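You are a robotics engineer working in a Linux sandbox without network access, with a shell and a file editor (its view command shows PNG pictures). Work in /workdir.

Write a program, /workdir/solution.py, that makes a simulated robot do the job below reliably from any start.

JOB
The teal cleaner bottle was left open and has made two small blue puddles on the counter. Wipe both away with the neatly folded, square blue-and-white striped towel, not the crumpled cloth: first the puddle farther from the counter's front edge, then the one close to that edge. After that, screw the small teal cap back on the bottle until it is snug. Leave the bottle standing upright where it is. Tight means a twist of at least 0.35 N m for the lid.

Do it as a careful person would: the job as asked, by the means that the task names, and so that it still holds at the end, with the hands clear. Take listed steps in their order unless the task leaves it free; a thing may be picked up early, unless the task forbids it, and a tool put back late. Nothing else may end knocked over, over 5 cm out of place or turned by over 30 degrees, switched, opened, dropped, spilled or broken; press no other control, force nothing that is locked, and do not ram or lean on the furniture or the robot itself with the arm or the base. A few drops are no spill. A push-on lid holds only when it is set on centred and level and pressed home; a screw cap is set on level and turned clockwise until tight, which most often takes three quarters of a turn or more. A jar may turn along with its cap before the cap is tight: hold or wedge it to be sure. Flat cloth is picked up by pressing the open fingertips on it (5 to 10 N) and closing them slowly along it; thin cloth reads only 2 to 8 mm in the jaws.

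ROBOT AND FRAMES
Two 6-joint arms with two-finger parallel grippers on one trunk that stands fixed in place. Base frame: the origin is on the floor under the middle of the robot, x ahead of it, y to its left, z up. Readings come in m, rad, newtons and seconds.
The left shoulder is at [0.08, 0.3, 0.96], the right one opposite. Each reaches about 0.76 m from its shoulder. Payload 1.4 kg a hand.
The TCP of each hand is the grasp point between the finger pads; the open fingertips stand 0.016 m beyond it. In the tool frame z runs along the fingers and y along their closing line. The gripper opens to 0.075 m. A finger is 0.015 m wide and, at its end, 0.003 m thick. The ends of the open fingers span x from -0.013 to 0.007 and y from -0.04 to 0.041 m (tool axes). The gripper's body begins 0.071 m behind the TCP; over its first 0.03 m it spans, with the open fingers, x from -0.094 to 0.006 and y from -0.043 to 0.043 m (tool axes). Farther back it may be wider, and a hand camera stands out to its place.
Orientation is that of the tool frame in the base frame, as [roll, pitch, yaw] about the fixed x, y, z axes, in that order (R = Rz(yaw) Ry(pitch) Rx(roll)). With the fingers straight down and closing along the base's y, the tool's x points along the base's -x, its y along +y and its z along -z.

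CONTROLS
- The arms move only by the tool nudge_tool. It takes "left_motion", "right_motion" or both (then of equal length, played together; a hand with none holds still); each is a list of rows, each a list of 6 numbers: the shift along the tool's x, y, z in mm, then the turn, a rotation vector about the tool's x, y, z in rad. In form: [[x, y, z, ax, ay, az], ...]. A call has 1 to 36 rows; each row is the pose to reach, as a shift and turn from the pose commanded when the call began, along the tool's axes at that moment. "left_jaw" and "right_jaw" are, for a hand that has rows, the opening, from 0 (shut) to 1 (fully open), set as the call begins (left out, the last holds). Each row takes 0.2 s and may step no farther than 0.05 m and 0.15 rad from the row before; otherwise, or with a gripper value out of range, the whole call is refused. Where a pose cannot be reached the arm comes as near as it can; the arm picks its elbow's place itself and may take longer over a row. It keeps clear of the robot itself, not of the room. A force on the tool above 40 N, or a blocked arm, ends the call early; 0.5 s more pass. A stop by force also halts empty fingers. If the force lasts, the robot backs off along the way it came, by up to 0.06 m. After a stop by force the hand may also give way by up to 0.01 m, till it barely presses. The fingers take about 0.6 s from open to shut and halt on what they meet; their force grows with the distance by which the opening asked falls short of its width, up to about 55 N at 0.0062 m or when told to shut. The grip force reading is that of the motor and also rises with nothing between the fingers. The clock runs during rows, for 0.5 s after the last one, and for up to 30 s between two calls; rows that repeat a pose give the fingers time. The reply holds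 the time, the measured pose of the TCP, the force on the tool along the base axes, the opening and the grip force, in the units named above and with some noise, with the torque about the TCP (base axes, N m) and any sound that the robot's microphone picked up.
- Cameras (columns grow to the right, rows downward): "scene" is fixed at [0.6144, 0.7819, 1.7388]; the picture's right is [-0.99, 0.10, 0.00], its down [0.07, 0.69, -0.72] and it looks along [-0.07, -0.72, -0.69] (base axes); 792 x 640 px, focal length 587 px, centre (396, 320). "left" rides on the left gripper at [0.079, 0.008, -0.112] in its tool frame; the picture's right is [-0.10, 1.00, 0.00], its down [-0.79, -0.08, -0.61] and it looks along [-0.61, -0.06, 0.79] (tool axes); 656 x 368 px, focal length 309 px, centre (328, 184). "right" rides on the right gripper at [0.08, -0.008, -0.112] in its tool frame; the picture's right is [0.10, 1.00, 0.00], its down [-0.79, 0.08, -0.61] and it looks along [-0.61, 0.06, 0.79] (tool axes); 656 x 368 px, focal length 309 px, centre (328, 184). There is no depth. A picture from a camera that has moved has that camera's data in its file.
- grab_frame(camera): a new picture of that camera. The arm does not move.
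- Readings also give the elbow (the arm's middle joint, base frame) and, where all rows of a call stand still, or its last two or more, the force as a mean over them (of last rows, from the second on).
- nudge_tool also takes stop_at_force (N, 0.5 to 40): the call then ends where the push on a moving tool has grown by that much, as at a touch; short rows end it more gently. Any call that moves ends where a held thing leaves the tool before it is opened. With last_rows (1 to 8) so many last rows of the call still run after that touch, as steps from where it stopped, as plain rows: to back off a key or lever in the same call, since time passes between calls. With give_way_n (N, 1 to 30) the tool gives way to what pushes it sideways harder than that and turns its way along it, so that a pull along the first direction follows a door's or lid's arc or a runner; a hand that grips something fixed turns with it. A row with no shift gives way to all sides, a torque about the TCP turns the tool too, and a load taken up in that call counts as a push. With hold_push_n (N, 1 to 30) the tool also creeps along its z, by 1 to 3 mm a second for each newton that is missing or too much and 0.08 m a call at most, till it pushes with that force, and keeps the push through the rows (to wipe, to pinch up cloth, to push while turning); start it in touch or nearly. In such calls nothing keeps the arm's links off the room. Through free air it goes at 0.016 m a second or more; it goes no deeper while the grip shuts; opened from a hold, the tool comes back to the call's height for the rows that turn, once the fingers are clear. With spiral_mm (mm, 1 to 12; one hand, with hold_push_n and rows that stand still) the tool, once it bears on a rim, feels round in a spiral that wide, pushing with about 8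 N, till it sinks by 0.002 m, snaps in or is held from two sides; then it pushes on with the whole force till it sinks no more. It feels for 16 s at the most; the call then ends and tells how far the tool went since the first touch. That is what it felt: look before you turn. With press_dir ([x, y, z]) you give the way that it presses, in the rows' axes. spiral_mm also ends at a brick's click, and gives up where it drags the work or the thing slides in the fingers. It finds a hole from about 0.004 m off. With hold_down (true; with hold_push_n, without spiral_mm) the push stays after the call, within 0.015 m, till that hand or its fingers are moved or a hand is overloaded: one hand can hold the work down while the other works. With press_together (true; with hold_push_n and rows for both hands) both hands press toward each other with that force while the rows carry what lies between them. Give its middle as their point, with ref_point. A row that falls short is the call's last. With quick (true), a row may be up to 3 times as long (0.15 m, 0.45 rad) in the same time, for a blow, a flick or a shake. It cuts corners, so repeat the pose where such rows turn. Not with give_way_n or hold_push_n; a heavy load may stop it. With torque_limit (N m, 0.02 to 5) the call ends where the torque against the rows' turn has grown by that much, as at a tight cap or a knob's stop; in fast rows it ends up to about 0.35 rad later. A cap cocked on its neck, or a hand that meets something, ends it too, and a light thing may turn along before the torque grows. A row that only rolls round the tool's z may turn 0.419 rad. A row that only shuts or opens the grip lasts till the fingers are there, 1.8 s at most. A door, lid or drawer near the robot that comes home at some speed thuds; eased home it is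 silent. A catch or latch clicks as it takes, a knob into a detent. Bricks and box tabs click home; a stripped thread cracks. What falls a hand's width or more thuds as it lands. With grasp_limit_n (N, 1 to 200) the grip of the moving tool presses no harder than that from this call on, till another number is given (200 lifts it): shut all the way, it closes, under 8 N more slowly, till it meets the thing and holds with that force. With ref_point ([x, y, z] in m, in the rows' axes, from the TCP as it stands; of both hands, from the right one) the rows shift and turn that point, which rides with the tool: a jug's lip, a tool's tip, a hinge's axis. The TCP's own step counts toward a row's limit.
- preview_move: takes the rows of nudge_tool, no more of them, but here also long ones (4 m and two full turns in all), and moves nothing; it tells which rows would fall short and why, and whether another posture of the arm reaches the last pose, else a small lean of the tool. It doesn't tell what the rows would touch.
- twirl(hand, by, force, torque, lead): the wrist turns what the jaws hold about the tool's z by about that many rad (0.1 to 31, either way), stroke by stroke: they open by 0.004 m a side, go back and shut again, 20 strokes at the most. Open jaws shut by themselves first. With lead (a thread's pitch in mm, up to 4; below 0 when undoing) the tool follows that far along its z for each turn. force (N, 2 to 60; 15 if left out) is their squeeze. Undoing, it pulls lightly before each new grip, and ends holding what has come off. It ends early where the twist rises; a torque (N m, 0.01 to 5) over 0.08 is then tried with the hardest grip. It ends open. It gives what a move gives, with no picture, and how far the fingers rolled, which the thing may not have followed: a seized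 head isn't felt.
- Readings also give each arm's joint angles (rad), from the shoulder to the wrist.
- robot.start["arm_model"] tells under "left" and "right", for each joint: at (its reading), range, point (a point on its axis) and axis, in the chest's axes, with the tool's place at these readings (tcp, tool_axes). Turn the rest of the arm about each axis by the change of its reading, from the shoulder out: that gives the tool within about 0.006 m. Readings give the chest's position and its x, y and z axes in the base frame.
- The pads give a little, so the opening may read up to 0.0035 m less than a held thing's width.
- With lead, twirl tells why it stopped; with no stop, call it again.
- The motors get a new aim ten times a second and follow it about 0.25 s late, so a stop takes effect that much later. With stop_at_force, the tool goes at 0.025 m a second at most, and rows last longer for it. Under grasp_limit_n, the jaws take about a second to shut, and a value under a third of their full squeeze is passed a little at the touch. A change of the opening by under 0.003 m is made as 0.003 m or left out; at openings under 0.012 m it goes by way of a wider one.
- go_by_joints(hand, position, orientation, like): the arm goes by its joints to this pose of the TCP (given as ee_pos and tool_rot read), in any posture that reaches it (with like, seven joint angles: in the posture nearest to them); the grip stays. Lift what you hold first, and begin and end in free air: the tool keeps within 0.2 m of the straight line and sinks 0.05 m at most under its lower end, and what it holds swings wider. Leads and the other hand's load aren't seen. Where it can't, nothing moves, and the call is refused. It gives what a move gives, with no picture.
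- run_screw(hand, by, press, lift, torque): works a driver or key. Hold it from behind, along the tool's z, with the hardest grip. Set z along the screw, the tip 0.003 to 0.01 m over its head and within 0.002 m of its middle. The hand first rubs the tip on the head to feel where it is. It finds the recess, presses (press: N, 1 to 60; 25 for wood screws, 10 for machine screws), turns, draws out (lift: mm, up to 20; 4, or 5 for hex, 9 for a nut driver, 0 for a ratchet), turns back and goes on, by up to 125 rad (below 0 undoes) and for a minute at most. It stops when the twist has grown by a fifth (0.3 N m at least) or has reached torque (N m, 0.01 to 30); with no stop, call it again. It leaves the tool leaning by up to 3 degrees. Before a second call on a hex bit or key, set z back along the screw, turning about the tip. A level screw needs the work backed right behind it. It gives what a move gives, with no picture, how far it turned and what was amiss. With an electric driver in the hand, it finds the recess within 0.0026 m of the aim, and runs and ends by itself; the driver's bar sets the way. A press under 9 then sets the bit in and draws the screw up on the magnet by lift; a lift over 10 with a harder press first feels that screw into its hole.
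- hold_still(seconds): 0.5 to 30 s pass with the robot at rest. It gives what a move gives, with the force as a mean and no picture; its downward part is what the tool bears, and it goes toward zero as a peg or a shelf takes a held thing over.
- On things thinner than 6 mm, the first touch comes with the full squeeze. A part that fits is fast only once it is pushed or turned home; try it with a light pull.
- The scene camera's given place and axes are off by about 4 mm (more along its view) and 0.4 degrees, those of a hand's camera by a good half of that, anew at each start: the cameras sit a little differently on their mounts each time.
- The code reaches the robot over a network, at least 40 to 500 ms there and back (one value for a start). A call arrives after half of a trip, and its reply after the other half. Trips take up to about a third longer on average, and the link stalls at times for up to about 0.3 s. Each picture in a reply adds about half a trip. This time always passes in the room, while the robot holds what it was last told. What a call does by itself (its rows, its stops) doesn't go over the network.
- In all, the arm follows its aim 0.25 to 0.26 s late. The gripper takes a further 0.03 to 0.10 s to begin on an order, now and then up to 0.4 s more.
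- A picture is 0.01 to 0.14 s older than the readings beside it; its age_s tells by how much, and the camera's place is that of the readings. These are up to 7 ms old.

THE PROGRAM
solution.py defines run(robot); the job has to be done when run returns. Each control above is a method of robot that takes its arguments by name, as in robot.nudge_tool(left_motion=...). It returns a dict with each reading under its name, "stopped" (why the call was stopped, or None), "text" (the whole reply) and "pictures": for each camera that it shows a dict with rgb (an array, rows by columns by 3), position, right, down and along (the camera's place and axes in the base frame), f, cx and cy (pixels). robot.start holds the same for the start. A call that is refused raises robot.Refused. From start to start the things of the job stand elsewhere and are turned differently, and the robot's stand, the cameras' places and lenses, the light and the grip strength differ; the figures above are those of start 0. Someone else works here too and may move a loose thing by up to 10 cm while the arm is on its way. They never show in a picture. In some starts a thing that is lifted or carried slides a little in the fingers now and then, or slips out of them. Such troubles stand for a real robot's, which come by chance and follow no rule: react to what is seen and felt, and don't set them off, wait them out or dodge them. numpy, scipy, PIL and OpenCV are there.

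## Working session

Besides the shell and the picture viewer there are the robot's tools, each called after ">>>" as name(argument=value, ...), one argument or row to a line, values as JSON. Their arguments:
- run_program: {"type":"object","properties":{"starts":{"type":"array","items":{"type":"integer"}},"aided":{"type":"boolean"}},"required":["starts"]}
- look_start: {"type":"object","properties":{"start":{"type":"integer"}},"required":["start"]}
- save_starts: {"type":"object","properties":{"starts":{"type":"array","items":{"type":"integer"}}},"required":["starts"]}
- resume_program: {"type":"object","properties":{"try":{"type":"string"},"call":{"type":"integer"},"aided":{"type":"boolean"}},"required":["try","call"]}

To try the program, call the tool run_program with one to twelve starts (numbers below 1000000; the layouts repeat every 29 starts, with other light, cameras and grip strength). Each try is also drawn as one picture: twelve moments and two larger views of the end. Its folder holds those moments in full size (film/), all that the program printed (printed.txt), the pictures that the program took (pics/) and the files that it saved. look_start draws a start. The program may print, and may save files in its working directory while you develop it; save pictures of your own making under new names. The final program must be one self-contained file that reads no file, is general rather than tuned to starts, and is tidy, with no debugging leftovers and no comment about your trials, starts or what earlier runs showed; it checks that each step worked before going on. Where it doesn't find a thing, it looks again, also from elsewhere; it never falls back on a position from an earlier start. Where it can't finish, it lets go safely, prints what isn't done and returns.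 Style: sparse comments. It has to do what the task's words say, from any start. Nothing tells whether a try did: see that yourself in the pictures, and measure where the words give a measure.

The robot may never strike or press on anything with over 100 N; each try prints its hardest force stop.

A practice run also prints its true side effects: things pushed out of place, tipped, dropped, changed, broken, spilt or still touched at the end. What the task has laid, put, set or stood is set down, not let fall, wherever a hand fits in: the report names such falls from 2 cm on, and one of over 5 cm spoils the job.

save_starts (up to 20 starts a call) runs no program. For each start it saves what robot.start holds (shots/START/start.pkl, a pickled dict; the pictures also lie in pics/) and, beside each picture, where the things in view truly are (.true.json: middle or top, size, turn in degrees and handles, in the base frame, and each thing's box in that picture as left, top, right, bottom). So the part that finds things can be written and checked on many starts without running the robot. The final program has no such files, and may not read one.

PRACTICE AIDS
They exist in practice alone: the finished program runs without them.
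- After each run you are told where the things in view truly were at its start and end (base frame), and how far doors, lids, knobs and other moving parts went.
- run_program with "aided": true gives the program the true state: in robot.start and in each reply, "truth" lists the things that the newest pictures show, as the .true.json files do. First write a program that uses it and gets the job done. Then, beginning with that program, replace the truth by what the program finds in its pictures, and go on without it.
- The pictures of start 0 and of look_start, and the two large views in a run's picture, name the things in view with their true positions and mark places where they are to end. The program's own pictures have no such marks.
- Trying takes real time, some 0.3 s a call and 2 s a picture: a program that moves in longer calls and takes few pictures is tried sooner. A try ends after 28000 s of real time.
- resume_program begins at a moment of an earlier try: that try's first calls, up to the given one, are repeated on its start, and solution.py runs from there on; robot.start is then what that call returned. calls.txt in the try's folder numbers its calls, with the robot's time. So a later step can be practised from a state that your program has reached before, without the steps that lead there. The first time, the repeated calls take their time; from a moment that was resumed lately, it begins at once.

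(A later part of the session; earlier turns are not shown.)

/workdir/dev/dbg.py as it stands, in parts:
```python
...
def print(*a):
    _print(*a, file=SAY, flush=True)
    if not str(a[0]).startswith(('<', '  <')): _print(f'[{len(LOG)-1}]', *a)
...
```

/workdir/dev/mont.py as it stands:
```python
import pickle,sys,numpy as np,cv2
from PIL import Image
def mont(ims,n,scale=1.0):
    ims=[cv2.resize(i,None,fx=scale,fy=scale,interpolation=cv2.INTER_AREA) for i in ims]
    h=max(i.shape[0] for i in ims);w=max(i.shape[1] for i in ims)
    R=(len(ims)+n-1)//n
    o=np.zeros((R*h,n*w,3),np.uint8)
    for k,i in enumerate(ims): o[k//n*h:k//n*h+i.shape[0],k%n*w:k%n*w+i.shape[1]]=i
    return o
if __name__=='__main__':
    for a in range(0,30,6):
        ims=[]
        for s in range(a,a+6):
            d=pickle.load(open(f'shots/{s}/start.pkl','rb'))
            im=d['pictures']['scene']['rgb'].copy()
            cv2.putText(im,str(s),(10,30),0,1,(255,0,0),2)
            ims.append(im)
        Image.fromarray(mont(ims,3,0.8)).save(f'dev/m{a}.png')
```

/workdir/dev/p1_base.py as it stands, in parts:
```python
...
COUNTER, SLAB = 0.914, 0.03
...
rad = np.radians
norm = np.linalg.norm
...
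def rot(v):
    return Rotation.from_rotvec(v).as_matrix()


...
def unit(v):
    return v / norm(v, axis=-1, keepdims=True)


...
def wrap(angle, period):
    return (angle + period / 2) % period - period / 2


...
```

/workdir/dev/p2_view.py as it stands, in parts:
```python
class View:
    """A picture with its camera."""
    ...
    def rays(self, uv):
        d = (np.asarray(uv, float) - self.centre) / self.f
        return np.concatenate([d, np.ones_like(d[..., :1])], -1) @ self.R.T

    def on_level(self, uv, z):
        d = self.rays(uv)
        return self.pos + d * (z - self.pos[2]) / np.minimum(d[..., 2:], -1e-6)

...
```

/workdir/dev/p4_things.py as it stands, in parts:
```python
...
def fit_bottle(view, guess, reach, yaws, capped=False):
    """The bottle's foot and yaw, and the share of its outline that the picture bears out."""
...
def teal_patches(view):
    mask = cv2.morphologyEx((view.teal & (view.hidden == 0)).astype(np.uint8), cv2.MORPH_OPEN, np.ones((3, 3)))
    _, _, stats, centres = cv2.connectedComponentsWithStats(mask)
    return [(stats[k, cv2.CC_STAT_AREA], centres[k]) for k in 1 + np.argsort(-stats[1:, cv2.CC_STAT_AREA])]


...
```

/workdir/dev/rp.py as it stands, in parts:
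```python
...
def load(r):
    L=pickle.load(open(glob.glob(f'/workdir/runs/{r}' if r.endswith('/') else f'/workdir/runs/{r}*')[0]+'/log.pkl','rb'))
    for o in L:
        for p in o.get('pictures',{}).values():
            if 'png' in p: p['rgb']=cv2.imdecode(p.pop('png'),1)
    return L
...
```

View /workdir/dev/v.png

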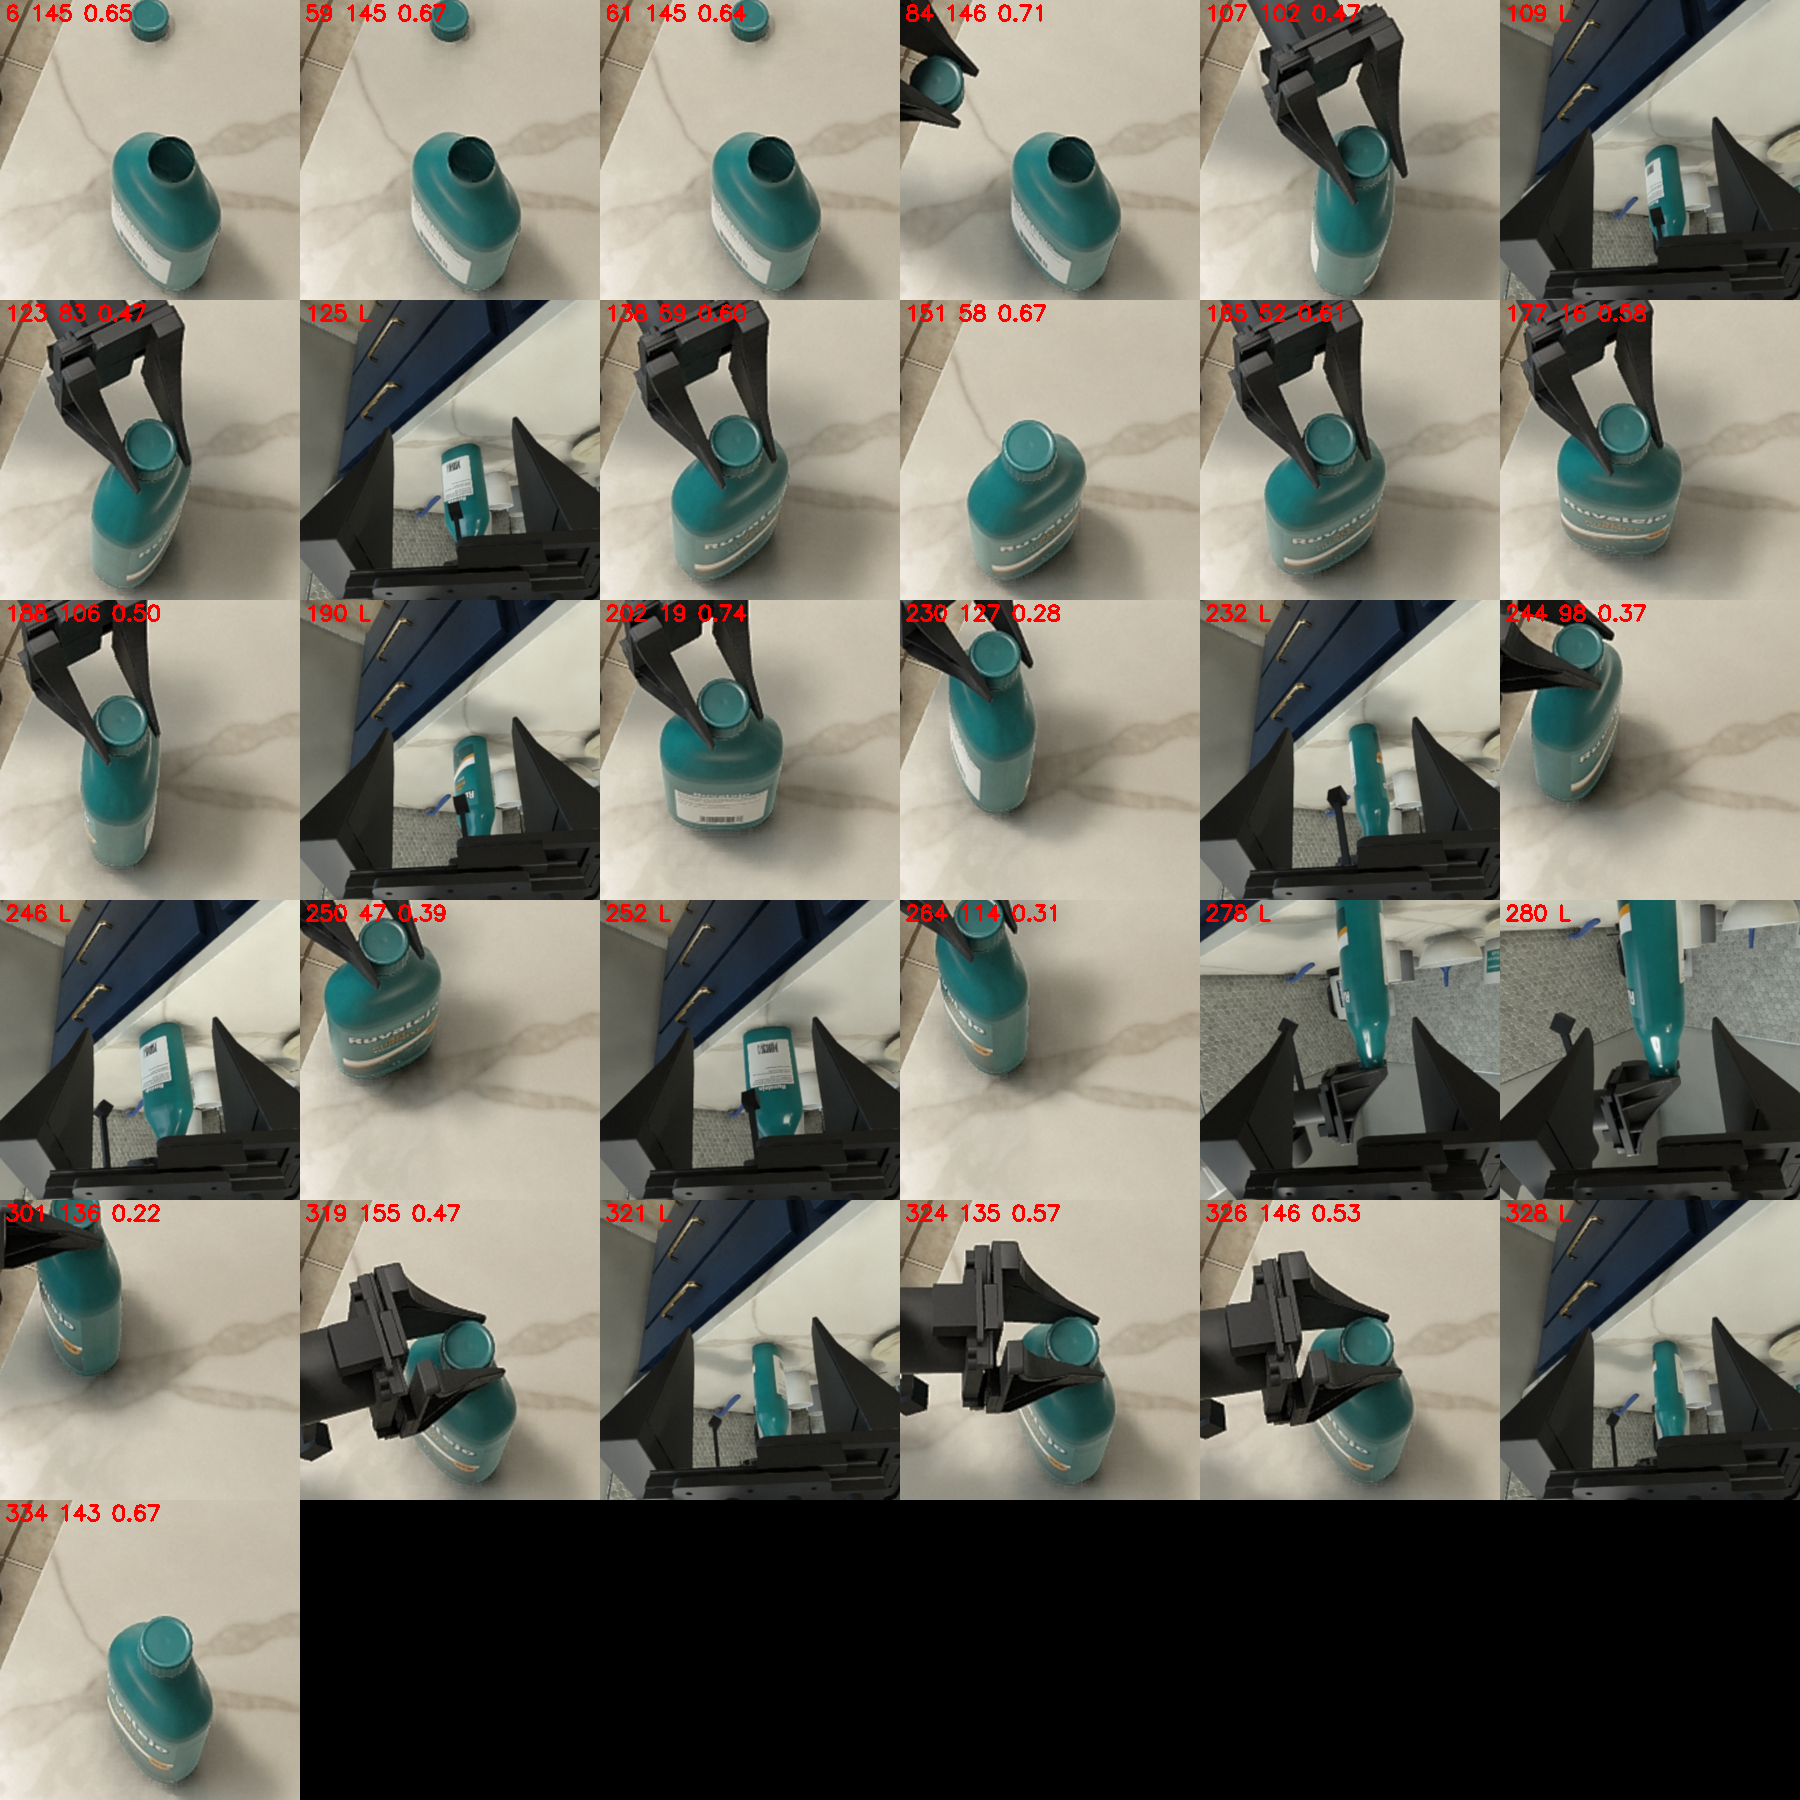

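```bash
cd /workdir/dev; cat > t36.py <<'E'
import json,re
from rp import *
def V(p):
    d=json.load(open(p[:-3]+'json'));d['rgb']=np.array(Image.open(p).convert('RGB'));return View(d)
for n in ('109','125','190','232','246','252'):
    v=V(f'/workdir/runs/053_start6914/pics/{n}_left.png')
    a,c=teal_patches(v)[0];g=np.array([.6,-.26,1.02]);d=norm(g-v.pos);g=v.pos+unit(v.rays(c))*d
    # undo the wrist's unknown lean by shifting the camera's axes
    want=unit(np.array([.6,-.26,1.0])-v.pos)*1;have=unit(v.rays(c));ax=np.cross(have,want);ax[2]=0;v.R=rot(ax)@v.R
    g=v.on_level(c,1.0)-[0,0,1.0-COUNTER]
    out=[]
    for y in range(0,180,15):
        x,sh=fit_bottle(v,g,0.05,[rad(y)],True)
        if x is not None: out.append((round(np.degrees(x[3])%180),round(float(sh),2)))
    print(n,sorted(set(out),key=lambda t:-t[1])[:8])
print()
N=0;bad=[]
for f in sorted(glob.glob('/workdir/runs/0[2-9]*/say.txt')):
    prev=None;grp=[]
    for l in open(f):
        m=re.search(r'<(\d+)> bottle \[([^\]]*)\] ([-\d.e]+) ([\d.]+) .*B \[[^\]]*\] ([-\d.]+)',l)
        if m:
            i=int(m.group(1));e=wrap(float(m.group(3))-float(m.group(5)),180);r=(i,round(e),round(float(m.group(4)),2))
            if grp and len(grp[-1])==1 and grp[-1][0][2]<=0.54 and i-grp[-1][0][0]<=5 and last: grp[-1].append(r)
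            else: grp.append([r])
        last=bool(m)
    for g in grp:
        N+=1;b=max(g,key=lambda r:r[2])
        if abs(b[1])>14: bad.append((f.split('/')[3],g))
print(N,len(bad))
for b in bad: print(b)
E
python3 t36.py
```

```text
109 [(108, 0.54), (107, 0.47), (107, 0.46), (106, 0.46), (153, 0.35), (151, 0.34), (152, 0.34)]
125 [(84, 0.48), (6, 0.48), (84, 0.46), (5, 0.46), (82, 0.45), (81, 0.44), (85, 0.42), (177, 0.39)]
190 [(106, 0.57), (104, 0.52), (106, 0.52), (104, 0.47), (128, 0.38), (169, 0.37), (165, 0.36), (62, 0.34)]
232 [(140, 0.54), (139, 0.53), (142, 0.53), (120, 0.43)]
246 [(2, 0.49), (3, 0.49), (3, 0.48), (2, 0.47), (3, 0.47), (87, 0.38), (87, 0.36), (91, 0.34)]
252 [(47, 0.65), (42, 0.65), (49, 0.64), (39, 0.62), (95, 0.49)]

924 9
('021_start26', [(145, 2, 0.32), (147, 16, 0.6)])
('029_start1979', [(237, -15, 0.51)])
('029_start1979', [(239, -17, 0.53)])
('029_start1979', [(245, 28, 0.48)])
('029_start2911', [(87, -27, 0.46)])
('030_start2921', [(141, 17, 0.51), (144, 5, 0.47)])
('041_start242', [(213, 18, 0.69)])
('042_start3095', [(126, 0, 0.47), (129, 22, 0.5)])
('044_start3267', [(172, 6, 0.38), (175, 17, 0.51)])
```

```bash
cd /workdir/dev; ls; wc -l p*.py ../solution.py; cat mk.sh; cat fin.py
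```

```text
bfit.py
blk.py
bottle.npy
bottles.pkl
chk.py
chk2.py
dbg.py
e1.py
e10.py
e11.py
e12.py
e13.py
e2.py
e3.py
e4.py
e5.py
e6.py
e7.py
e8.py
e9.py
ed.py
fin.py
final_028.py
final_049.py
final_051.py
final_052.py
ident.py
kin.py
lag.py
lib0.py
m0.png
m12.png
m18.png
m24.png
m6.png
mk.sh
model5.py
mont.py
noskip.py
p1_base.py
p2_view.py
p3_hand.py
p4_things.py
p5_044.txt
p5_049.txt
p5_job.py
p6_021.txt
p6_042.txt
p6_cap.py
p6_old.txt
p7_run.py
pm.py
pr.sh
r2.py
r3.py
reach.py
rp.py
sights.pkl
skip.py
sw.sh
t1.py
t10.py
t11.py
t12.py
t13.py
t14.py
t15.py
t16.py
t17.py
t18.py
t19.py
t2.py
t20.py
t21.py
t21a.py
t21c.py
t22.py
t23.py
t24.py
t25.py
t26.py
t27.py
t28.py
t29.py
t3.py
t30.py
t31.py
t32.py
t33.py
t34.py
t35.py
t36.py
t4.py
t5.py
t6.py
t7.py
t8.py
t9.py
v.png
v1.png
v2.png
vp.py
vp2.py
    66 p1_base.py
   190 p2_view.py
   265 p3_hand.py
   205 p4_things.py
   259 p5_job.py
   598 p6_cap.py
    28 p7_run.py
    11 pm.py
  1580 ../solution.py
  3202 total
#!/bin/bash
cd /workdir/dev; cat p1_base.py p2_view.py p3_hand.py "$@" > ../solution.py; python3 -m py_compile ../solution.py
import re
s=''.join(open('/workdir/dev/'+n).read() for n in 'p1_base.py p2_view.py p3_hand.py p4_things.py p5_job.py p6_cap.py p7_run.py'.split())
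out=[]
for l in s.split('\n'):
    t=l.strip()
    if re.match(r'((self\.)?hand\.look\(\); |room\.scene\(\); )?say\(',t) or t.endswith('# dbg'): continue
    out.append(l.replace('if not SKIP_WIPE: ','').replace(' or SKIP_WIPE',''))
s='\n'.join(out)
s=re.sub(r'\n{4,}','\n\n\n',s)
s=re.sub(r'(?<=[^\n])\n\n?(class |def )',r'\n\n\n\1',s)
open('/workdir/solution.py','w').write(s.rstrip()+'\n')
```

```bash
cd /workdir/dev; cat p6_cap.py
```

```text
class Capping:
    """The right hand, nearly level, sets the cap on and turns it about the upright; the left holds the bottle."""

    STEEP, FLAT, DIP = rad(11), rad(5), rad(7)
    GRIPPED = np.array([-0.003, 0.0, -0.004])  # the cap's middle in a fresh grip, in tool axes
    TOOL_UP = np.array([-1.0, 0.0, 0.0])  # of a level hand

    def __init__(self, room):
        self.room, self.hand, self.holder = room, room.right, room.left
        self.fresh_grip(self.FLAT)
        self.spot = self.top = self.home = None
        self.yaw = self.dip = self.engaged = 0.0
        self.most_lift = 6.3
        self.steep = self.on = self.tight = self.holding = False

    def fresh_grip(self, pitch):
        self.held, self.slant = self.GRIPPED, rot([0.0, pitch, 0.0])

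    @staticmethod
    def has_cap(hand):
        return 0.034 < hand.get("grip_width") < 0.044

    def cap_in(self, view):
        bottle = find_bottle(view)
        if bottle is not None:
            self.room.bottle = bottle
        hide_bottle(view, self.room.bottle)
        return find_cap(view)

    def grasp_pose(self, cap, yaw, pitch):
        R = aim(yaw, pitch)
        p = cap - R @ self.GRIPPED
        return np.r_[p[:2], max(p[2], COUNTER - 0.001 - (R @ FINGERTIP)[2])], R

    def grasps(self, cap, hands, pitches, yaws):
        """Reachable grasps, the one with most room beside the bottle and under the camera first."""
        found = []
        for hand, pitch, yaw, opening in itertools.product(hands, pitches, yaws, (0.066, 0.053)):
            p, R = self.grasp_pose(cap, yaw, pitch)
            camera = p + hand_hull(opening)[-8:] @ R.T
            under = np.maximum(self.room.edge - camera[:, 0], camera[:, 2] - COUNTER).min()
            beside = min(self.room.gaps(p + up * UP, R, opening)[1] for up in (0, 0.06))
            if under > -0.002 and beside > -0.006 and hand.reaches(p, R) and hand.reaches(p + 0.03 * UP, R):
                score = min(beside, 0.015) + 0.6 * min(under, 0.018) + 0.1 * opening - 0.003 * abs(yaw)
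                found.append((score, hand, yaw, pitch, opening))
        return [grasp[1:] for grasp in sorted(found, key=lambda grasp: -grasp[0])]

    def level_pitch(self):
        """The steepest of the level grasps from which the arm still dips the cap over the neck."""
        radial = self.hand.bearing(self.room.bottle)[0]
        over = self.room.bottle[:3] + (NECK_TOP + 0.04) * UP + 0.025 * heading(radial)
        return next((pitch for pitch in np.linspace(self.STEEP, self.FLAT, 4)
                     if self.hand.reaches(over, aim(radial, pitch + self.DIP), bend=0.5)), self.FLAT)

    def level_grasps(self, cap):
        return self.grasps(cap, [self.hand], [self.level_pitch()], rad(np.arange(-30, 31, 6)))

    def grasp_for(self, cap, level):
        grasps = self.level_grasps(cap) if level else []
        grasps = grasps or self.grasps(cap, [self.hand, self.holder], rad([55, 46, 39]), rad(np.arange(-70, 71, 10)))
        if not grasps:
            raise Trouble("the cap cannot be reached")
        return grasps[0]

    def view_of(self, cap, hand, yaw, pitch, back, up, gap):
        p, R = cap - back * heading(yaw) + up * UP, aim(yaw, pitch)
        while hand.bearing(p)[1] > 0.4 and not hand.reaches(p, R, bend=0.6):
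            p = p - 0.01 * heading(hand.bearing(p)[0])
        while self.room.gaps(p, R, hand.get("grip_width"))[1] < gap:
            p = p + 0.005 * unit((cap - self.room.bottle[:3]) * [1, 1, 0])
        self.room.travel(hand, p, R)
        return hand.look(level=True)

    def inspect(self, cap, hand):
        """Measures the cap, the bottle and the counter's edge in one picture."""
        room = self.room
        view = self.view_of(cap, hand, 0.4 * hand.bearing(cap)[0], rad(62), 0.14, 0.1, 0.04)
        bottle, share = fit_bottle(view, room.bottle[:3], 0.03, [room.bottle[3]])
        edge = Plan(view).edge()
        say('inspect', bottle, share, edge, room.edge)
        if edge is not None and abs(edge - room.edge) < 0.035:
            room.edge = edge
        place = locate(view, cap_shape(view, STANDING_CAP), cap, 0.035)
        if place is None:
            return None
        place = view.on_level(view.project(place), cap[2])
        say('close look', place, place - cap)
        # The view from afar errs alike for the cap and the bottle.
        feet = [room.bottle[:3] + (place - cap) * (norm(place - cap) < 0.025)]
        if share > 0.1:
            feet.append(view.on_level(view.project(bottle[:3]), COUNTER))
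        room.bottle[:2] = np.mean([foot for foot in feet if norm((foot - feet[0])[:2]) < 0.035], 0)[:2]
        say('bottle now', room.bottle)
        return place

    def take(self, cap, level):
        """Tries to pick the cap off the counter; gives the hand and its pitch, or None if the cap is not there."""
        hand = self.hand if cap[1] < 0.15 else self.holder
        hand.grip(0.066)
        cap = self.inspect(cap, hand)
        if cap is None:
            return None
        chosen, yaw, pitch, opening = self.grasp_for(cap, level)
        say('grasp', chosen.side, np.degrees([yaw, pitch]), opening)
        if chosen is not hand:
            self.room.rest(hand)
            hand = chosen
        hand.grip(opening)
        view = self.view_of(cap, hand, yaw, max(pitch, rad(40)), 0.05, 0.06, 0.008)
        place = locate(view, cap_shape(view, STANDING_CAP), cap, 0.025)
        say('close look', place)
        if place is None:
            return None
        cap = np.r_[place[:2], (place[2] + 2 * cap[2]) / 3]
        p, R = self.spot = self.grasp_pose(cap - 0.003 * heading(yaw), yaw, pitch)
        self.steep = pitch > self.STEEP
        hand.move(p + 0.04 * UP, R, step=0.02)
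        hand.settle(p + 0.035 * UP, R, flat=0.002, upright=0.01, tries=2)
        hand.move(p + 0.004 * UP, R, step=0.01)
        hand.settle(p, R, flat=0.0015, upright=0.0025, tries=5)
        say('at cap', (hand.pose()[0] - p) * 1e3)
        if hand.pose()[0][2] < p[2] + 0.008:
            hand.grip(0.0, 25)
        say('gripped', hand.get('grip_width'))
        if not self.has_cap(hand):
            hand.grip(opening)
        hand.move(p + 0.05 * UP - 0.005 * heading(yaw), R, step=0.012)
        return hand, pitch

    def lay_down(self, hand, p, R):
        self.room.travel(hand, p + 0.04 * UP, R, step=0.025)
        hand.move(p + 0.004 * UP, R, step=0.01)
        hand.settle(p - 0.002 * UP, R, flat=0.004, upright=0.003, tries=3)
        hand.grip(0.055)
        hand.move(p + 0.06 * UP, R, step=0.015)

    def put_down(self):
        for hand in (self.hand, self.holder):
            if self.has_cap(hand):
                self.lay_down(hand, *self.spot)
                self.room.rest(hand)

    def bring_forward(self, hand, pitch):
        """Sets the cap down by the edge, where the camera under a level hand hangs clear of the counter."""
        sites = [np.array([self.room.edge + 0.065, y, COUNTER + CAP_H / 2]) for y in np.arange(-0.4, 0.16, 0.02)]
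        for site in sorted(sites, key=lambda site: norm(site - hand.pose()[0])):
            p, R = self.grasp_pose(site, hand.bearing(site)[0], pitch)
            if (norm(site[:2] - self.room.bottle[:2]) > 0.12 and self.room.gaps(p, R, 0.055)[1] > 0.03
                    and hand.reaches(p, R, bend=0.6) and self.level_grasps(site)):
                return self.lay_down(hand, p, R)
        raise Trouble("there is no room for the cap by the edge")

    def seek(self, level):
        self.room.rest_both()
        for view in self.room.lookouts((self.holder, self.hand)):
            cap = self.cap_in(view)
            say('cap', cap, self.room.bottle)
            if cap is not None:
                self.room.rest_both()
                taken = self.take(cap, level)
                if taken:
                    return taken
                self.room.rest_both()
        raise Trouble("the cap was not found")

    def fetch(self):
        misses = 0
        for _ in range(6):
            hand, pitch = self.seek(level=misses % 3 < 2)
            if not self.has_cap(hand):
                misses += 1
            elif self.steep:
                self.bring_forward(hand, pitch)
                misses = 0
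            else:
                self.fresh_grip(pitch)
                return
        raise Trouble("the cap could not be picked up")

    def pose(self, centre, yaw):
        R = aim(yaw, self.dip) @ self.slant
        return centre - R @ self.held, R

    def centre(self):
        p, R = self.hand.pose()
        return p + R @ self.held

    def settle(self, centre, yaw, **options):
        return self.hand.settle(centre, self.pose(centre, yaw)[1], self.held, **options)

    def headings(self, top, rise=0.012):
        """The headings, from low to high, from which the hand can work the cap."""
        yaws = self.hand.bearing(top)[0] + rad(np.arange(-44, 45, 4))
        return [yaw for yaw in yaws if self.hand.reaches(*self.pose(top + rise * UP, yaw), bend=0.5)]

    def sweep(self, top):
        yaws = self.headings(top)
        if len(yaws) < 3:
            raise Trouble("the bottle's top is out of reach")
        return yaws[0], yaws[-1]

    def sight(self, neck, reach, level=False):
        """Measures the cap in the fingers and the neck's top in one picture, so that their errors cancel."""
        if not self.has_cap(self.hand):
            raise Trouble("the cap slipped out of the fingers")
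        view = self.hand.look(level=level)
        neck = locate(view, neck_shape(view), neck, reach)
        if neck is None:
            raise Trouble("the bottle's neck was not where it had been")
        view.hidden[:] = 0
        p, R = self.hand.pose()
        shape = cap_shape(view, HELD_CAP)
        axis = R @ self.slant.T @ self.TOOL_UP
        fit = np.r_[search_outline(view, shape, self.centre(), 0.015)[1], axis[:2] / axis[2]]
        spread = np.array([0.02, 0.02, 0.02, 0.15, 0.15])
        for _ in range(2):
            fit, share = fit_outline(view, shape, fit, spread, hollow=mouth_shape(view))
        if share > 0.55:
            self.held = R.T @ (fit[:3] - p)
            self.slant = rot(np.cross(R.T @ unit(UP + np.r_[fit[3:], 0]), self.TOOL_UP))
        say('sight', neck, 'held', self.held * 1e3, np.degrees(rotvec(self.slant)).round(1), np.degrees(fit[3:]).round(1), round(share, 2), (fit[:3] - neck) * 1e3)
        return neck

    def hook(self, neck, ahead):
        """Lets the cap's dipped far edge down behind the neck and draws it back until the near edge drops too."""
        forward = heading(self.yaw)
        self.settle(neck + ahead * forward + 0.035 * UP, self.yaw, flat=0.001, upright=0.003, tries=5)
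        before = 1.0
        for _ in range(18):
            centre = self.centre()
            height = centre[2] - neck[2]
            p, R = self.hand.fk(self.hand.sent_angles() + self.hand.offsets)  # dbg
            say('  hook', (centre - neck) @ rot(UP * self.yaw) * 1e3, round((centre - p - R @ self.held)[2] * 1e3))
            if height < 0.019:
                return True
            resting = height < 0.0255 or height < 0.029 and before - height < 0.0007
            ahead, before = ahead - 0.0013 * resting, height
            if ahead < -0.007 or not self.has_cap(self.hand):
                break
            aside = np.clip((neck + ahead * forward - centre)[:2], -0.003, 0.003)
            self.hand.shift(np.r_[aside, -0.0015 if resting else -0.0035], rows=3)
        return False

    def press_home(self, neck):
        """Levels the cap and presses it down; tells whether it sits on the thread."""
        self.top, self.dip = np.r_[(self.centre() + neck)[:2] / 2, neck[2] + SEATED], 0.0
        self.twist(self.yaw, push=2.0)
        say('seated', (self.centre() - self.top) * 1e3)
        return self.has_cap(self.hand) and abs(self.centre()[2] - self.top[2]) < 0.007

    def dip_over(self, neck):
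        """Chooses the dip, and a heading that leaves room for a long first turn."""
        self.yaw = self.hand.bearing(neck)[0]
        for self.dip in np.linspace(self.DIP, self.DIP / 2, 4):
            yaws = self.headings(neck + 0.005 * heading(self.yaw), rise=0.038)
            if yaws:
                self.yaw = max(self.yaw, yaws[-1] - rad(4) * (len(yaws) < 20))
                return

    def seat(self):
        neck = self.room.bottle[:3] + NECK_TOP * UP
        radial, self.dip = self.hand.bearing(neck)[0], 0.0
        self.room.travel(self.hand, *self.pose(neck + 0.04 * UP - 0.11 * heading(radial), radial), step=0.03)
        self.room.bottle = self.bottle_pose()
        neck = self.sight(self.room.bottle[:3] + NECK_TOP * UP, 0.04, level=True)
        self.hand.move(*self.pose(neck + 0.052 * UP - 0.07 * heading(radial), radial), step=0.025)
        self.hand.move(*self.pose(neck + 0.05 * UP, radial), step=0.025)
        for ahead in (0.004, 0.006, 0.004, 0.008):
            self.dip_over(neck)
            say('dip', np.degrees([self.dip, self.yaw - radial]))
            self.hand.move(*self.pose(neck + 0.046 * UP, self.yaw), step=0.02)
            for _ in range(3):
                self.settle(neck + 0.003 * heading(self.yaw) + 0.039 * UP, self.yaw, flat=0.002, upright=0.004, tries=4)
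                before, neck = neck, self.sight(neck, 0.02)
                if norm(neck - before) < 0.004:
                    break
            if self.hook(neck, ahead) and self.press_home(neck):
                self.on, self.engaged = True, 0.0
                self.room.bottle[:2] = self.top[:2]
                if self.home is None:
                    self.home = self.room.bottle.copy()
                return
            self.lift_off(neck)
        raise Trouble("the cap would not go over the neck")

    def lift_off(self, neck):
        for _ in range(5):
            if self.centre()[2] < neck[2] + 0.036:
                self.hand.shift(0.016 * UP)

    def side_view(self):
        view = self.room.overlook(self.holder, self.room.bottle, apart=0.33)
        self.room.rest(self.holder)
        return view

    def bottle_pose(self, turn=0.0, spread=0.3):
        """The bottle's foot and yaw; of the two yaws that look alike, the one nearer to what is expected."""
        expected = self.room.bottle[3] + turn
        yaws = expected + np.arange(-spread, spread + 0.01, 0.3)
        best = (None, 0.0)
        for source in (self.room.scene, self.side_view):
            view = source()
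            fit = fit_bottle(view, self.room.bottle[:3], 0.035, yaws, self.on)
            if fit[1] < 0.4 and not (self.on and self.has_cap(self.hand)):
                fit = find_bottle(view), 0.4
            say('bottle', fit[0], None if fit[0] is None else np.degrees(fit[0][3]), fit[1])
            if fit[0] is not None and fit[1] > best[1]:
                best = fit
            if best[1] > 0.54:
                break
        if best[1] < 0.3:
            raise Trouble("the bottle was lost from view")
        foot = self.centre() if self.on and self.has_cap(self.hand) else best[0]
        return np.r_[foot[:2], COUNTER, expected + wrap(best[0][3] - expected, np.pi)]

    def twist(self, yaw, push=0.0):
        """Swings the hand about the bottle's axis to this heading."""
        path, q = [], None
        for step in np.linspace(self.yaw, yaw, int(abs(yaw - self.yaw) / 0.09) + 2):
            q = self.hand.solve(*self.pose(self.top, step), q)
            path.append(self.hand.load(q, push))
        self.yaw = yaw
        if self.hand.send(self.hand.spaced(path)):
            raise Trouble("the hand was stopped while it turned the cap")

    def relax(self):
        self.yaw = yaw_of(self.hand.pose()[1] @ self.slant.T)
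        self.twist(self.yaw)

    def release(self):
        if self.has_cap(self.hand):
            self.relax()
        self.hand.grip(0.068)
        self.fresh_grip(self.FLAT)

    def regrip(self, yaw):
        if self.has_cap(self.hand):
            self.release()
        self.twist(yaw)
        view = self.hand.look()
        top = locate(view, cap_shape(view, SCREWED_CAP), self.top, 0.015, least=0.2)
        say('regrip', top, self.top)
        if top is not None and abs(top[2] - self.top[2]) < 0.008:
            self.top = top
        self.settle(self.top, yaw, flat=0.0015, upright=0.002, tries=5)
        self.hand.grip(0.0, 45)
        if not self.has_cap(self.hand):
            raise Trouble("the fingers missed the cap on the bottle")

    def approach(self):
        """Looks at the bottle's top from afar and takes hold of the cap; tells whether it was there."""
        top = self.room.bottle[:3] + (NECK_TOP + SEATED) * UP
        self.yaw, self.dip = self.hand.bearing(top)[0], 0.0
        self.hand.grip(0.068)
        self.fresh_grip(self.FLAT)
        for back, reach in ((0.12, 0.04), (0.06, 0.02)):
            self.room.travel(self.hand, *self.pose(top - back * heading(self.yaw), self.yaw), step=0.025)
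            view = self.hand.look(level=True)
            rise = teal_rise(view, top)
            say('rise', rise * 1e3)
            if rise < 0.009 and not self.tight:
                self.on = False
                return False
            top[2] = COUNTER + NECK_TOP + np.clip(rise - CAP_H / 2, SEATED, PERCHED)
            top = locate(view, cap_shape(view, SCREWED_CAP), top, reach, least=0.3)
            if top is None:
                raise Trouble("the cap was not seen on the bottle")
        self.top, self.room.bottle[:2] = top, top[:2]
        self.on = self.tight or top[2] < COUNTER + NECK_TOP + (SEATED + PERCHED) / 2
        self.hand.move(*self.pose(top, self.yaw), step=0.015)
        self.regrip(self.yaw)
        if not self.on:
            self.lift_off(top - PERCHED * UP)
        elif self.home is None:
            self.home = self.room.bottle.copy()
        return True

    def hold_pose(self, foot, yaw, back=0.02, up=0.0, pitch=STEEP):
        return np.r_[foot[:2], COUNTER + 0.1 + up] - back * heading(yaw), aim(yaw, pitch)

    def hold_headings(self, foot, bend=0.75):
        yaws = self.holder.bearing(foot)[0] + rad(np.arange(-24, 9, 4))
        return [yaw for yaw in yaws if self.holder.reaches(*self.hold_pose(foot, yaw), bend=bend)]

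    def holdable(self):
        """Whether the bottle's narrow side faces the left hand, within its reach."""
        bottle = self.room.bottle
        return any(abs(wrap(bottle[3] - yaw, np.pi)) < rad(5) for yaw in self.hold_headings(bottle))

    def way_into_reach(self):
        """The least shift and turn of the bottle after which the left hand can hold it with ease."""
        bottle = self.room.bottle
        for shift in np.arange(0, 0.35, 0.01):
            foot = bottle[:3] - shift * heading(self.holder.bearing(bottle)[0])
            foot[0] = max(foot[0], min(bottle[0], self.room.edge + 0.08))
            yaws = self.hold_headings(foot, bend=0.95)
            if len(yaws) > 3:
                off = wrap((yaws[0] + yaws[-1]) / 2 - bottle[3], np.pi)
                return foot - bottle[:3], off - np.clip(off, -rad(4), rad(4))
        raise Trouble("the left hand cannot get at the bottle")

    def bear(self, path, lift):
        """Follows joint vectors, pulling the bottle up by its cap. Once the arm is stopped, it pulls less."""
        hand = self.hand
        stopped = hand.send(hand.spaced([hand.load(q, -lift) for q in path]))
        if not self.has_cap(hand):
            raise Trouble("the bottle slipped out of the fingers")
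        if stopped:
            self.most_lift = max(lift - 0.6, 2.7)
            raise Trouble("the arm was stopped while it moved the bottle")

    def carry(self, top, turn):
        """Lifts the bottle just clear of the counter by its cap and sets it down with its top there, turned."""
        hand, start, yaw = self.hand, self.top, self.yaw
        q = hand.solve(*self.pose(start + 0.008 * UP, yaw))
        before, floor = hand.look(), self.centre()[2]
        for lift in np.minimum(np.arange(1.5, self.most_lift + 0.5, 0.6), self.most_lift):
            self.bear([q] * 3, lift)
            if self.centre()[2] > floor + 0.006:
                break
        followed = hand.look().tint.sum() / before.tint.sum()
        say('lifted', lift, (self.centre()[2] - floor) * 1e3, followed)
        if followed < 0.94 and not self.tight:
            self.engaged = 0.0
            self.twist(yaw, push=2.0)
            raise Trouble("the bottle did not come up with the hand")
        n = int(max(norm(top - start) / 0.02, abs(turn) / 0.18)) + 1
        for k in range(n):
            path = []
            for share in (k + np.arange(1, 4) / 3) / n:
                q = hand.solve(*self.pose(start + (top - start) * share + 0.008 * UP, yaw + turn * share), q)
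                path.append(q)
            self.top, self.yaw = start + (top - start) * share, yaw + turn * share
            self.room.bottle = self.room.bottle + np.r_[(top - start)[:2], 0, turn] / n
            self.bear(path, lift)
            lift = min(lift + 50 * (floor + 0.009 - self.centre()[2]), self.most_lift)
            hand.look(); say('  carry', (self.centre()[2] - floor) * 1e3, lift)
        q = hand.solve(*self.pose(top, self.yaw), q)
        hand.send(hand.spaced([hand.load(q, push) for push in np.linspace(-lift, 1.5, 12)], step=0.01))

    def move_bottle(self, shift, turn):
        """Turns the bottle by its cap; it is lifted only if it has to be shifted too."""
        top = self.top + shift
        for _ in range(4):
            (low, high), (end_low, end_high) = self.sweep(self.top), self.sweep(top)
            part = np.clip(turn, end_low - high, end_high - low)
            first, last = max(low, end_low - part), min(high, end_high - part)
            if not first - 0.05 < self.yaw < last + 0.05:
                self.regrip((first + last) / 2)
            if shift.any() and (norm(top - self.top) > 0.012 or not self.tight):
                self.carry(top, part)
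            else:
                self.twist(self.yaw + part)
                self.room.bottle[3] += part
            turn -= part
            if abs(turn) < rad(4):
                break
        self.room.bottle = self.bottle_pose()

    def run_down(self):
        """Turns the cap one-handed. The bottle turns along by degrees, until the left hand can take it."""
        for _ in range(14):
            if self.holdable():
                return
            yaws, bottle_yaw = self.hold_headings(self.room.bottle), self.room.bottle[3]
            if len(yaws) < 3 and self.engaged > rad(95):
                say('into reach', self.way_into_reach())
                self.move_bottle(*self.way_into_reach())
                continue
            low, high = self.sweep(self.top)
            if self.yaw < low + 0.2:
                self.regrip(high)
            stroke = min(self.yaw - low, np.pi if len(yaws) < 3 else (bottle_yaw - yaws[0]) % np.pi)
            self.twist(self.yaw - stroke, push=3.5)
            self.twist(self.yaw)
            self.room.bottle = self.bottle_pose(-stroke / 2, 0.9)
            dragged = bottle_yaw - self.room.bottle[3]
            self.engaged += max((stroke - dragged) * (1.0 if dragged > rad(8) else 0.4), 0.25 * stroke)
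            say('engaged', np.degrees([stroke, self.engaged]), (self.centre() - self.top) * 1e3)
        raise Trouble("the bottle would not come round for the left hand")

    def hold(self):
        holder, bottle = self.holder, self.room.bottle
        radial = holder.bearing(bottle)[0]
        yaw = radial + np.clip(wrap(bottle[3] - radial, np.pi), rad(-27), rad(11))
        holder.grip(JAW_SPAN)
        seen = False
        for back, up, pitch in ((0.22, 0.06, 25), (0.16, 0.03, 14)):
            self.room.travel(holder, *self.hold_pose(bottle, yaw, back, up, rad(pitch)))
            fit, share = fit_bottle(holder.look(level=True), bottle[:3], 0.035, [bottle[3]], capped=True)
            say('left sees', fit, share)
            if share > 0.3:
                bottle, seen = np.r_[fit[:3], bottle[3]], True
        if not seen:
            raise Trouble("the left hand does not see the bottle")
        p, R = self.hold_pose(bottle, yaw, 0.085)
        holder.move(p, R, step=0.02)
        holder.settle(p, R, flat=0.0015, upright=0.006, tries=4)
        self.holding = True
        holder.shift(0.067 * heading(yaw), rows=8)
        width = holder.grip(0.0, 25)
        say('left grip', width, (holder.pose()[0] - self.hold_pose(bottle, yaw)[0]) * 1e3)
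        if not 0.052 < width < 0.066:
            raise Trouble("the left hand did not get hold of the bottle")
        return yaw

    def unhold(self):
        if self.holding:
            self.holder.grip(JAW_SPAN)
            yaw = yaw_of(self.holder.pose()[1])
            self.holder.shift(-0.11 * heading(yaw) + 0.015 * UP, rows=9)
            self.room.bottle[3] += wrap(yaw - self.room.bottle[3], np.pi)
            self.holding = False

    def tighten(self, held_from):
        for stroke in range(12):
            low, high = self.sweep(self.top)
            low = max(low, held_from + rad(42))
            if stroke:
                self.regrip(high)
            twists = np.zeros(2)
            while self.yaw > low + 0.03:
                self.twist(max(low, self.yaw - (0.15 if twists[0] < 0.28 else 0.05)), push=2.0)
                twists = np.array([self.hand.get("ft_torque")[2], -self.holder.get("ft_torque")[2]])
                self.hand.look(); say('  twist', round(np.degrees(self.yaw)), twists, round(np.degrees(yaw_of(self.hand.pose()[1]) - self.yaw), 1))
                if twists[0] > 0.7 and twists[1] > 0.45 or twists[0] > 0.95:
                    self.tight = True
                    self.relax()
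                    return
        raise Trouble("the cap did not get tight")

    def screw(self):
        self.run_down()
        high = self.sweep(self.top)[1]
        if self.yaw < high - 0.1:
            self.regrip(high)
        self.tighten(self.hold())
        self.unhold()
        self.room.rest(self.holder)
        self.room.bottle = self.bottle_pose()

    def way_home(self):
        way = self.home - self.room.bottle
        return np.r_[way[:2], 0], wrap(way[3], 2 * np.pi)

    def in_place(self, distance=0.04, angle=rad(20)):
        return self.home is None or norm(self.way_home()[0]) < distance and abs(self.way_home()[1]) < angle

    def put_back(self):
        for _ in range(5):
            say('back', self.way_home()[0] * 1e3, np.degrees(self.way_home()[1]))
            if self.in_place(0.015, rad(10)):
                break
            if not self.has_cap(self.hand):
                self.approach()
            shift, turn = self.way_home()
            # A turn that is long for its shift is made first, with the bottle standing.
            self.move_bottle(shift * (norm(shift) > max(0.013, abs(turn) / 18)), turn)
        felt = self.room.bottle
        self.recover()
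        if norm((self.room.bottle - felt)[:2]) < 0.055:  # the hand on the cap measures better than a view from afar
            self.room.bottle[:2] = felt[:2]
        if not self.in_place():
            raise Trouble("the bottle is not back in its place")

    def finish(self):
        """Goes on from wherever the cap is now."""
        if not self.tight:
            if self.steep:
                self.put_down()
            if not self.has_cap(self.hand) and not (self.spot and self.approach()):
                self.fetch()
            if not self.on:
                self.seat()
            self.screw()
        self.put_back()

    def back_off(self):
        self.unhold()
        neck = self.room.bottle[:3] + NECK_TOP * UP
        carrying = self.has_cap(self.hand) and not self.on
        if norm(self.centre() - neck) < 0.08:
            if carrying:
                self.lift_off(neck)
            else:
                self.release()
            self.hand.shift(-0.09 * heading(yaw_of(self.hand.pose()[1])), rows=7)
        self.room.rest(self.holder)
        if not carrying:
            self.room.rest(self.hand)

    def recover(self):
        self.back_off()
        self.room.bottle = self.bottle_pose(0.0, 1.5)

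    def let_go(self):
        self.back_off()
        self.put_down()
```

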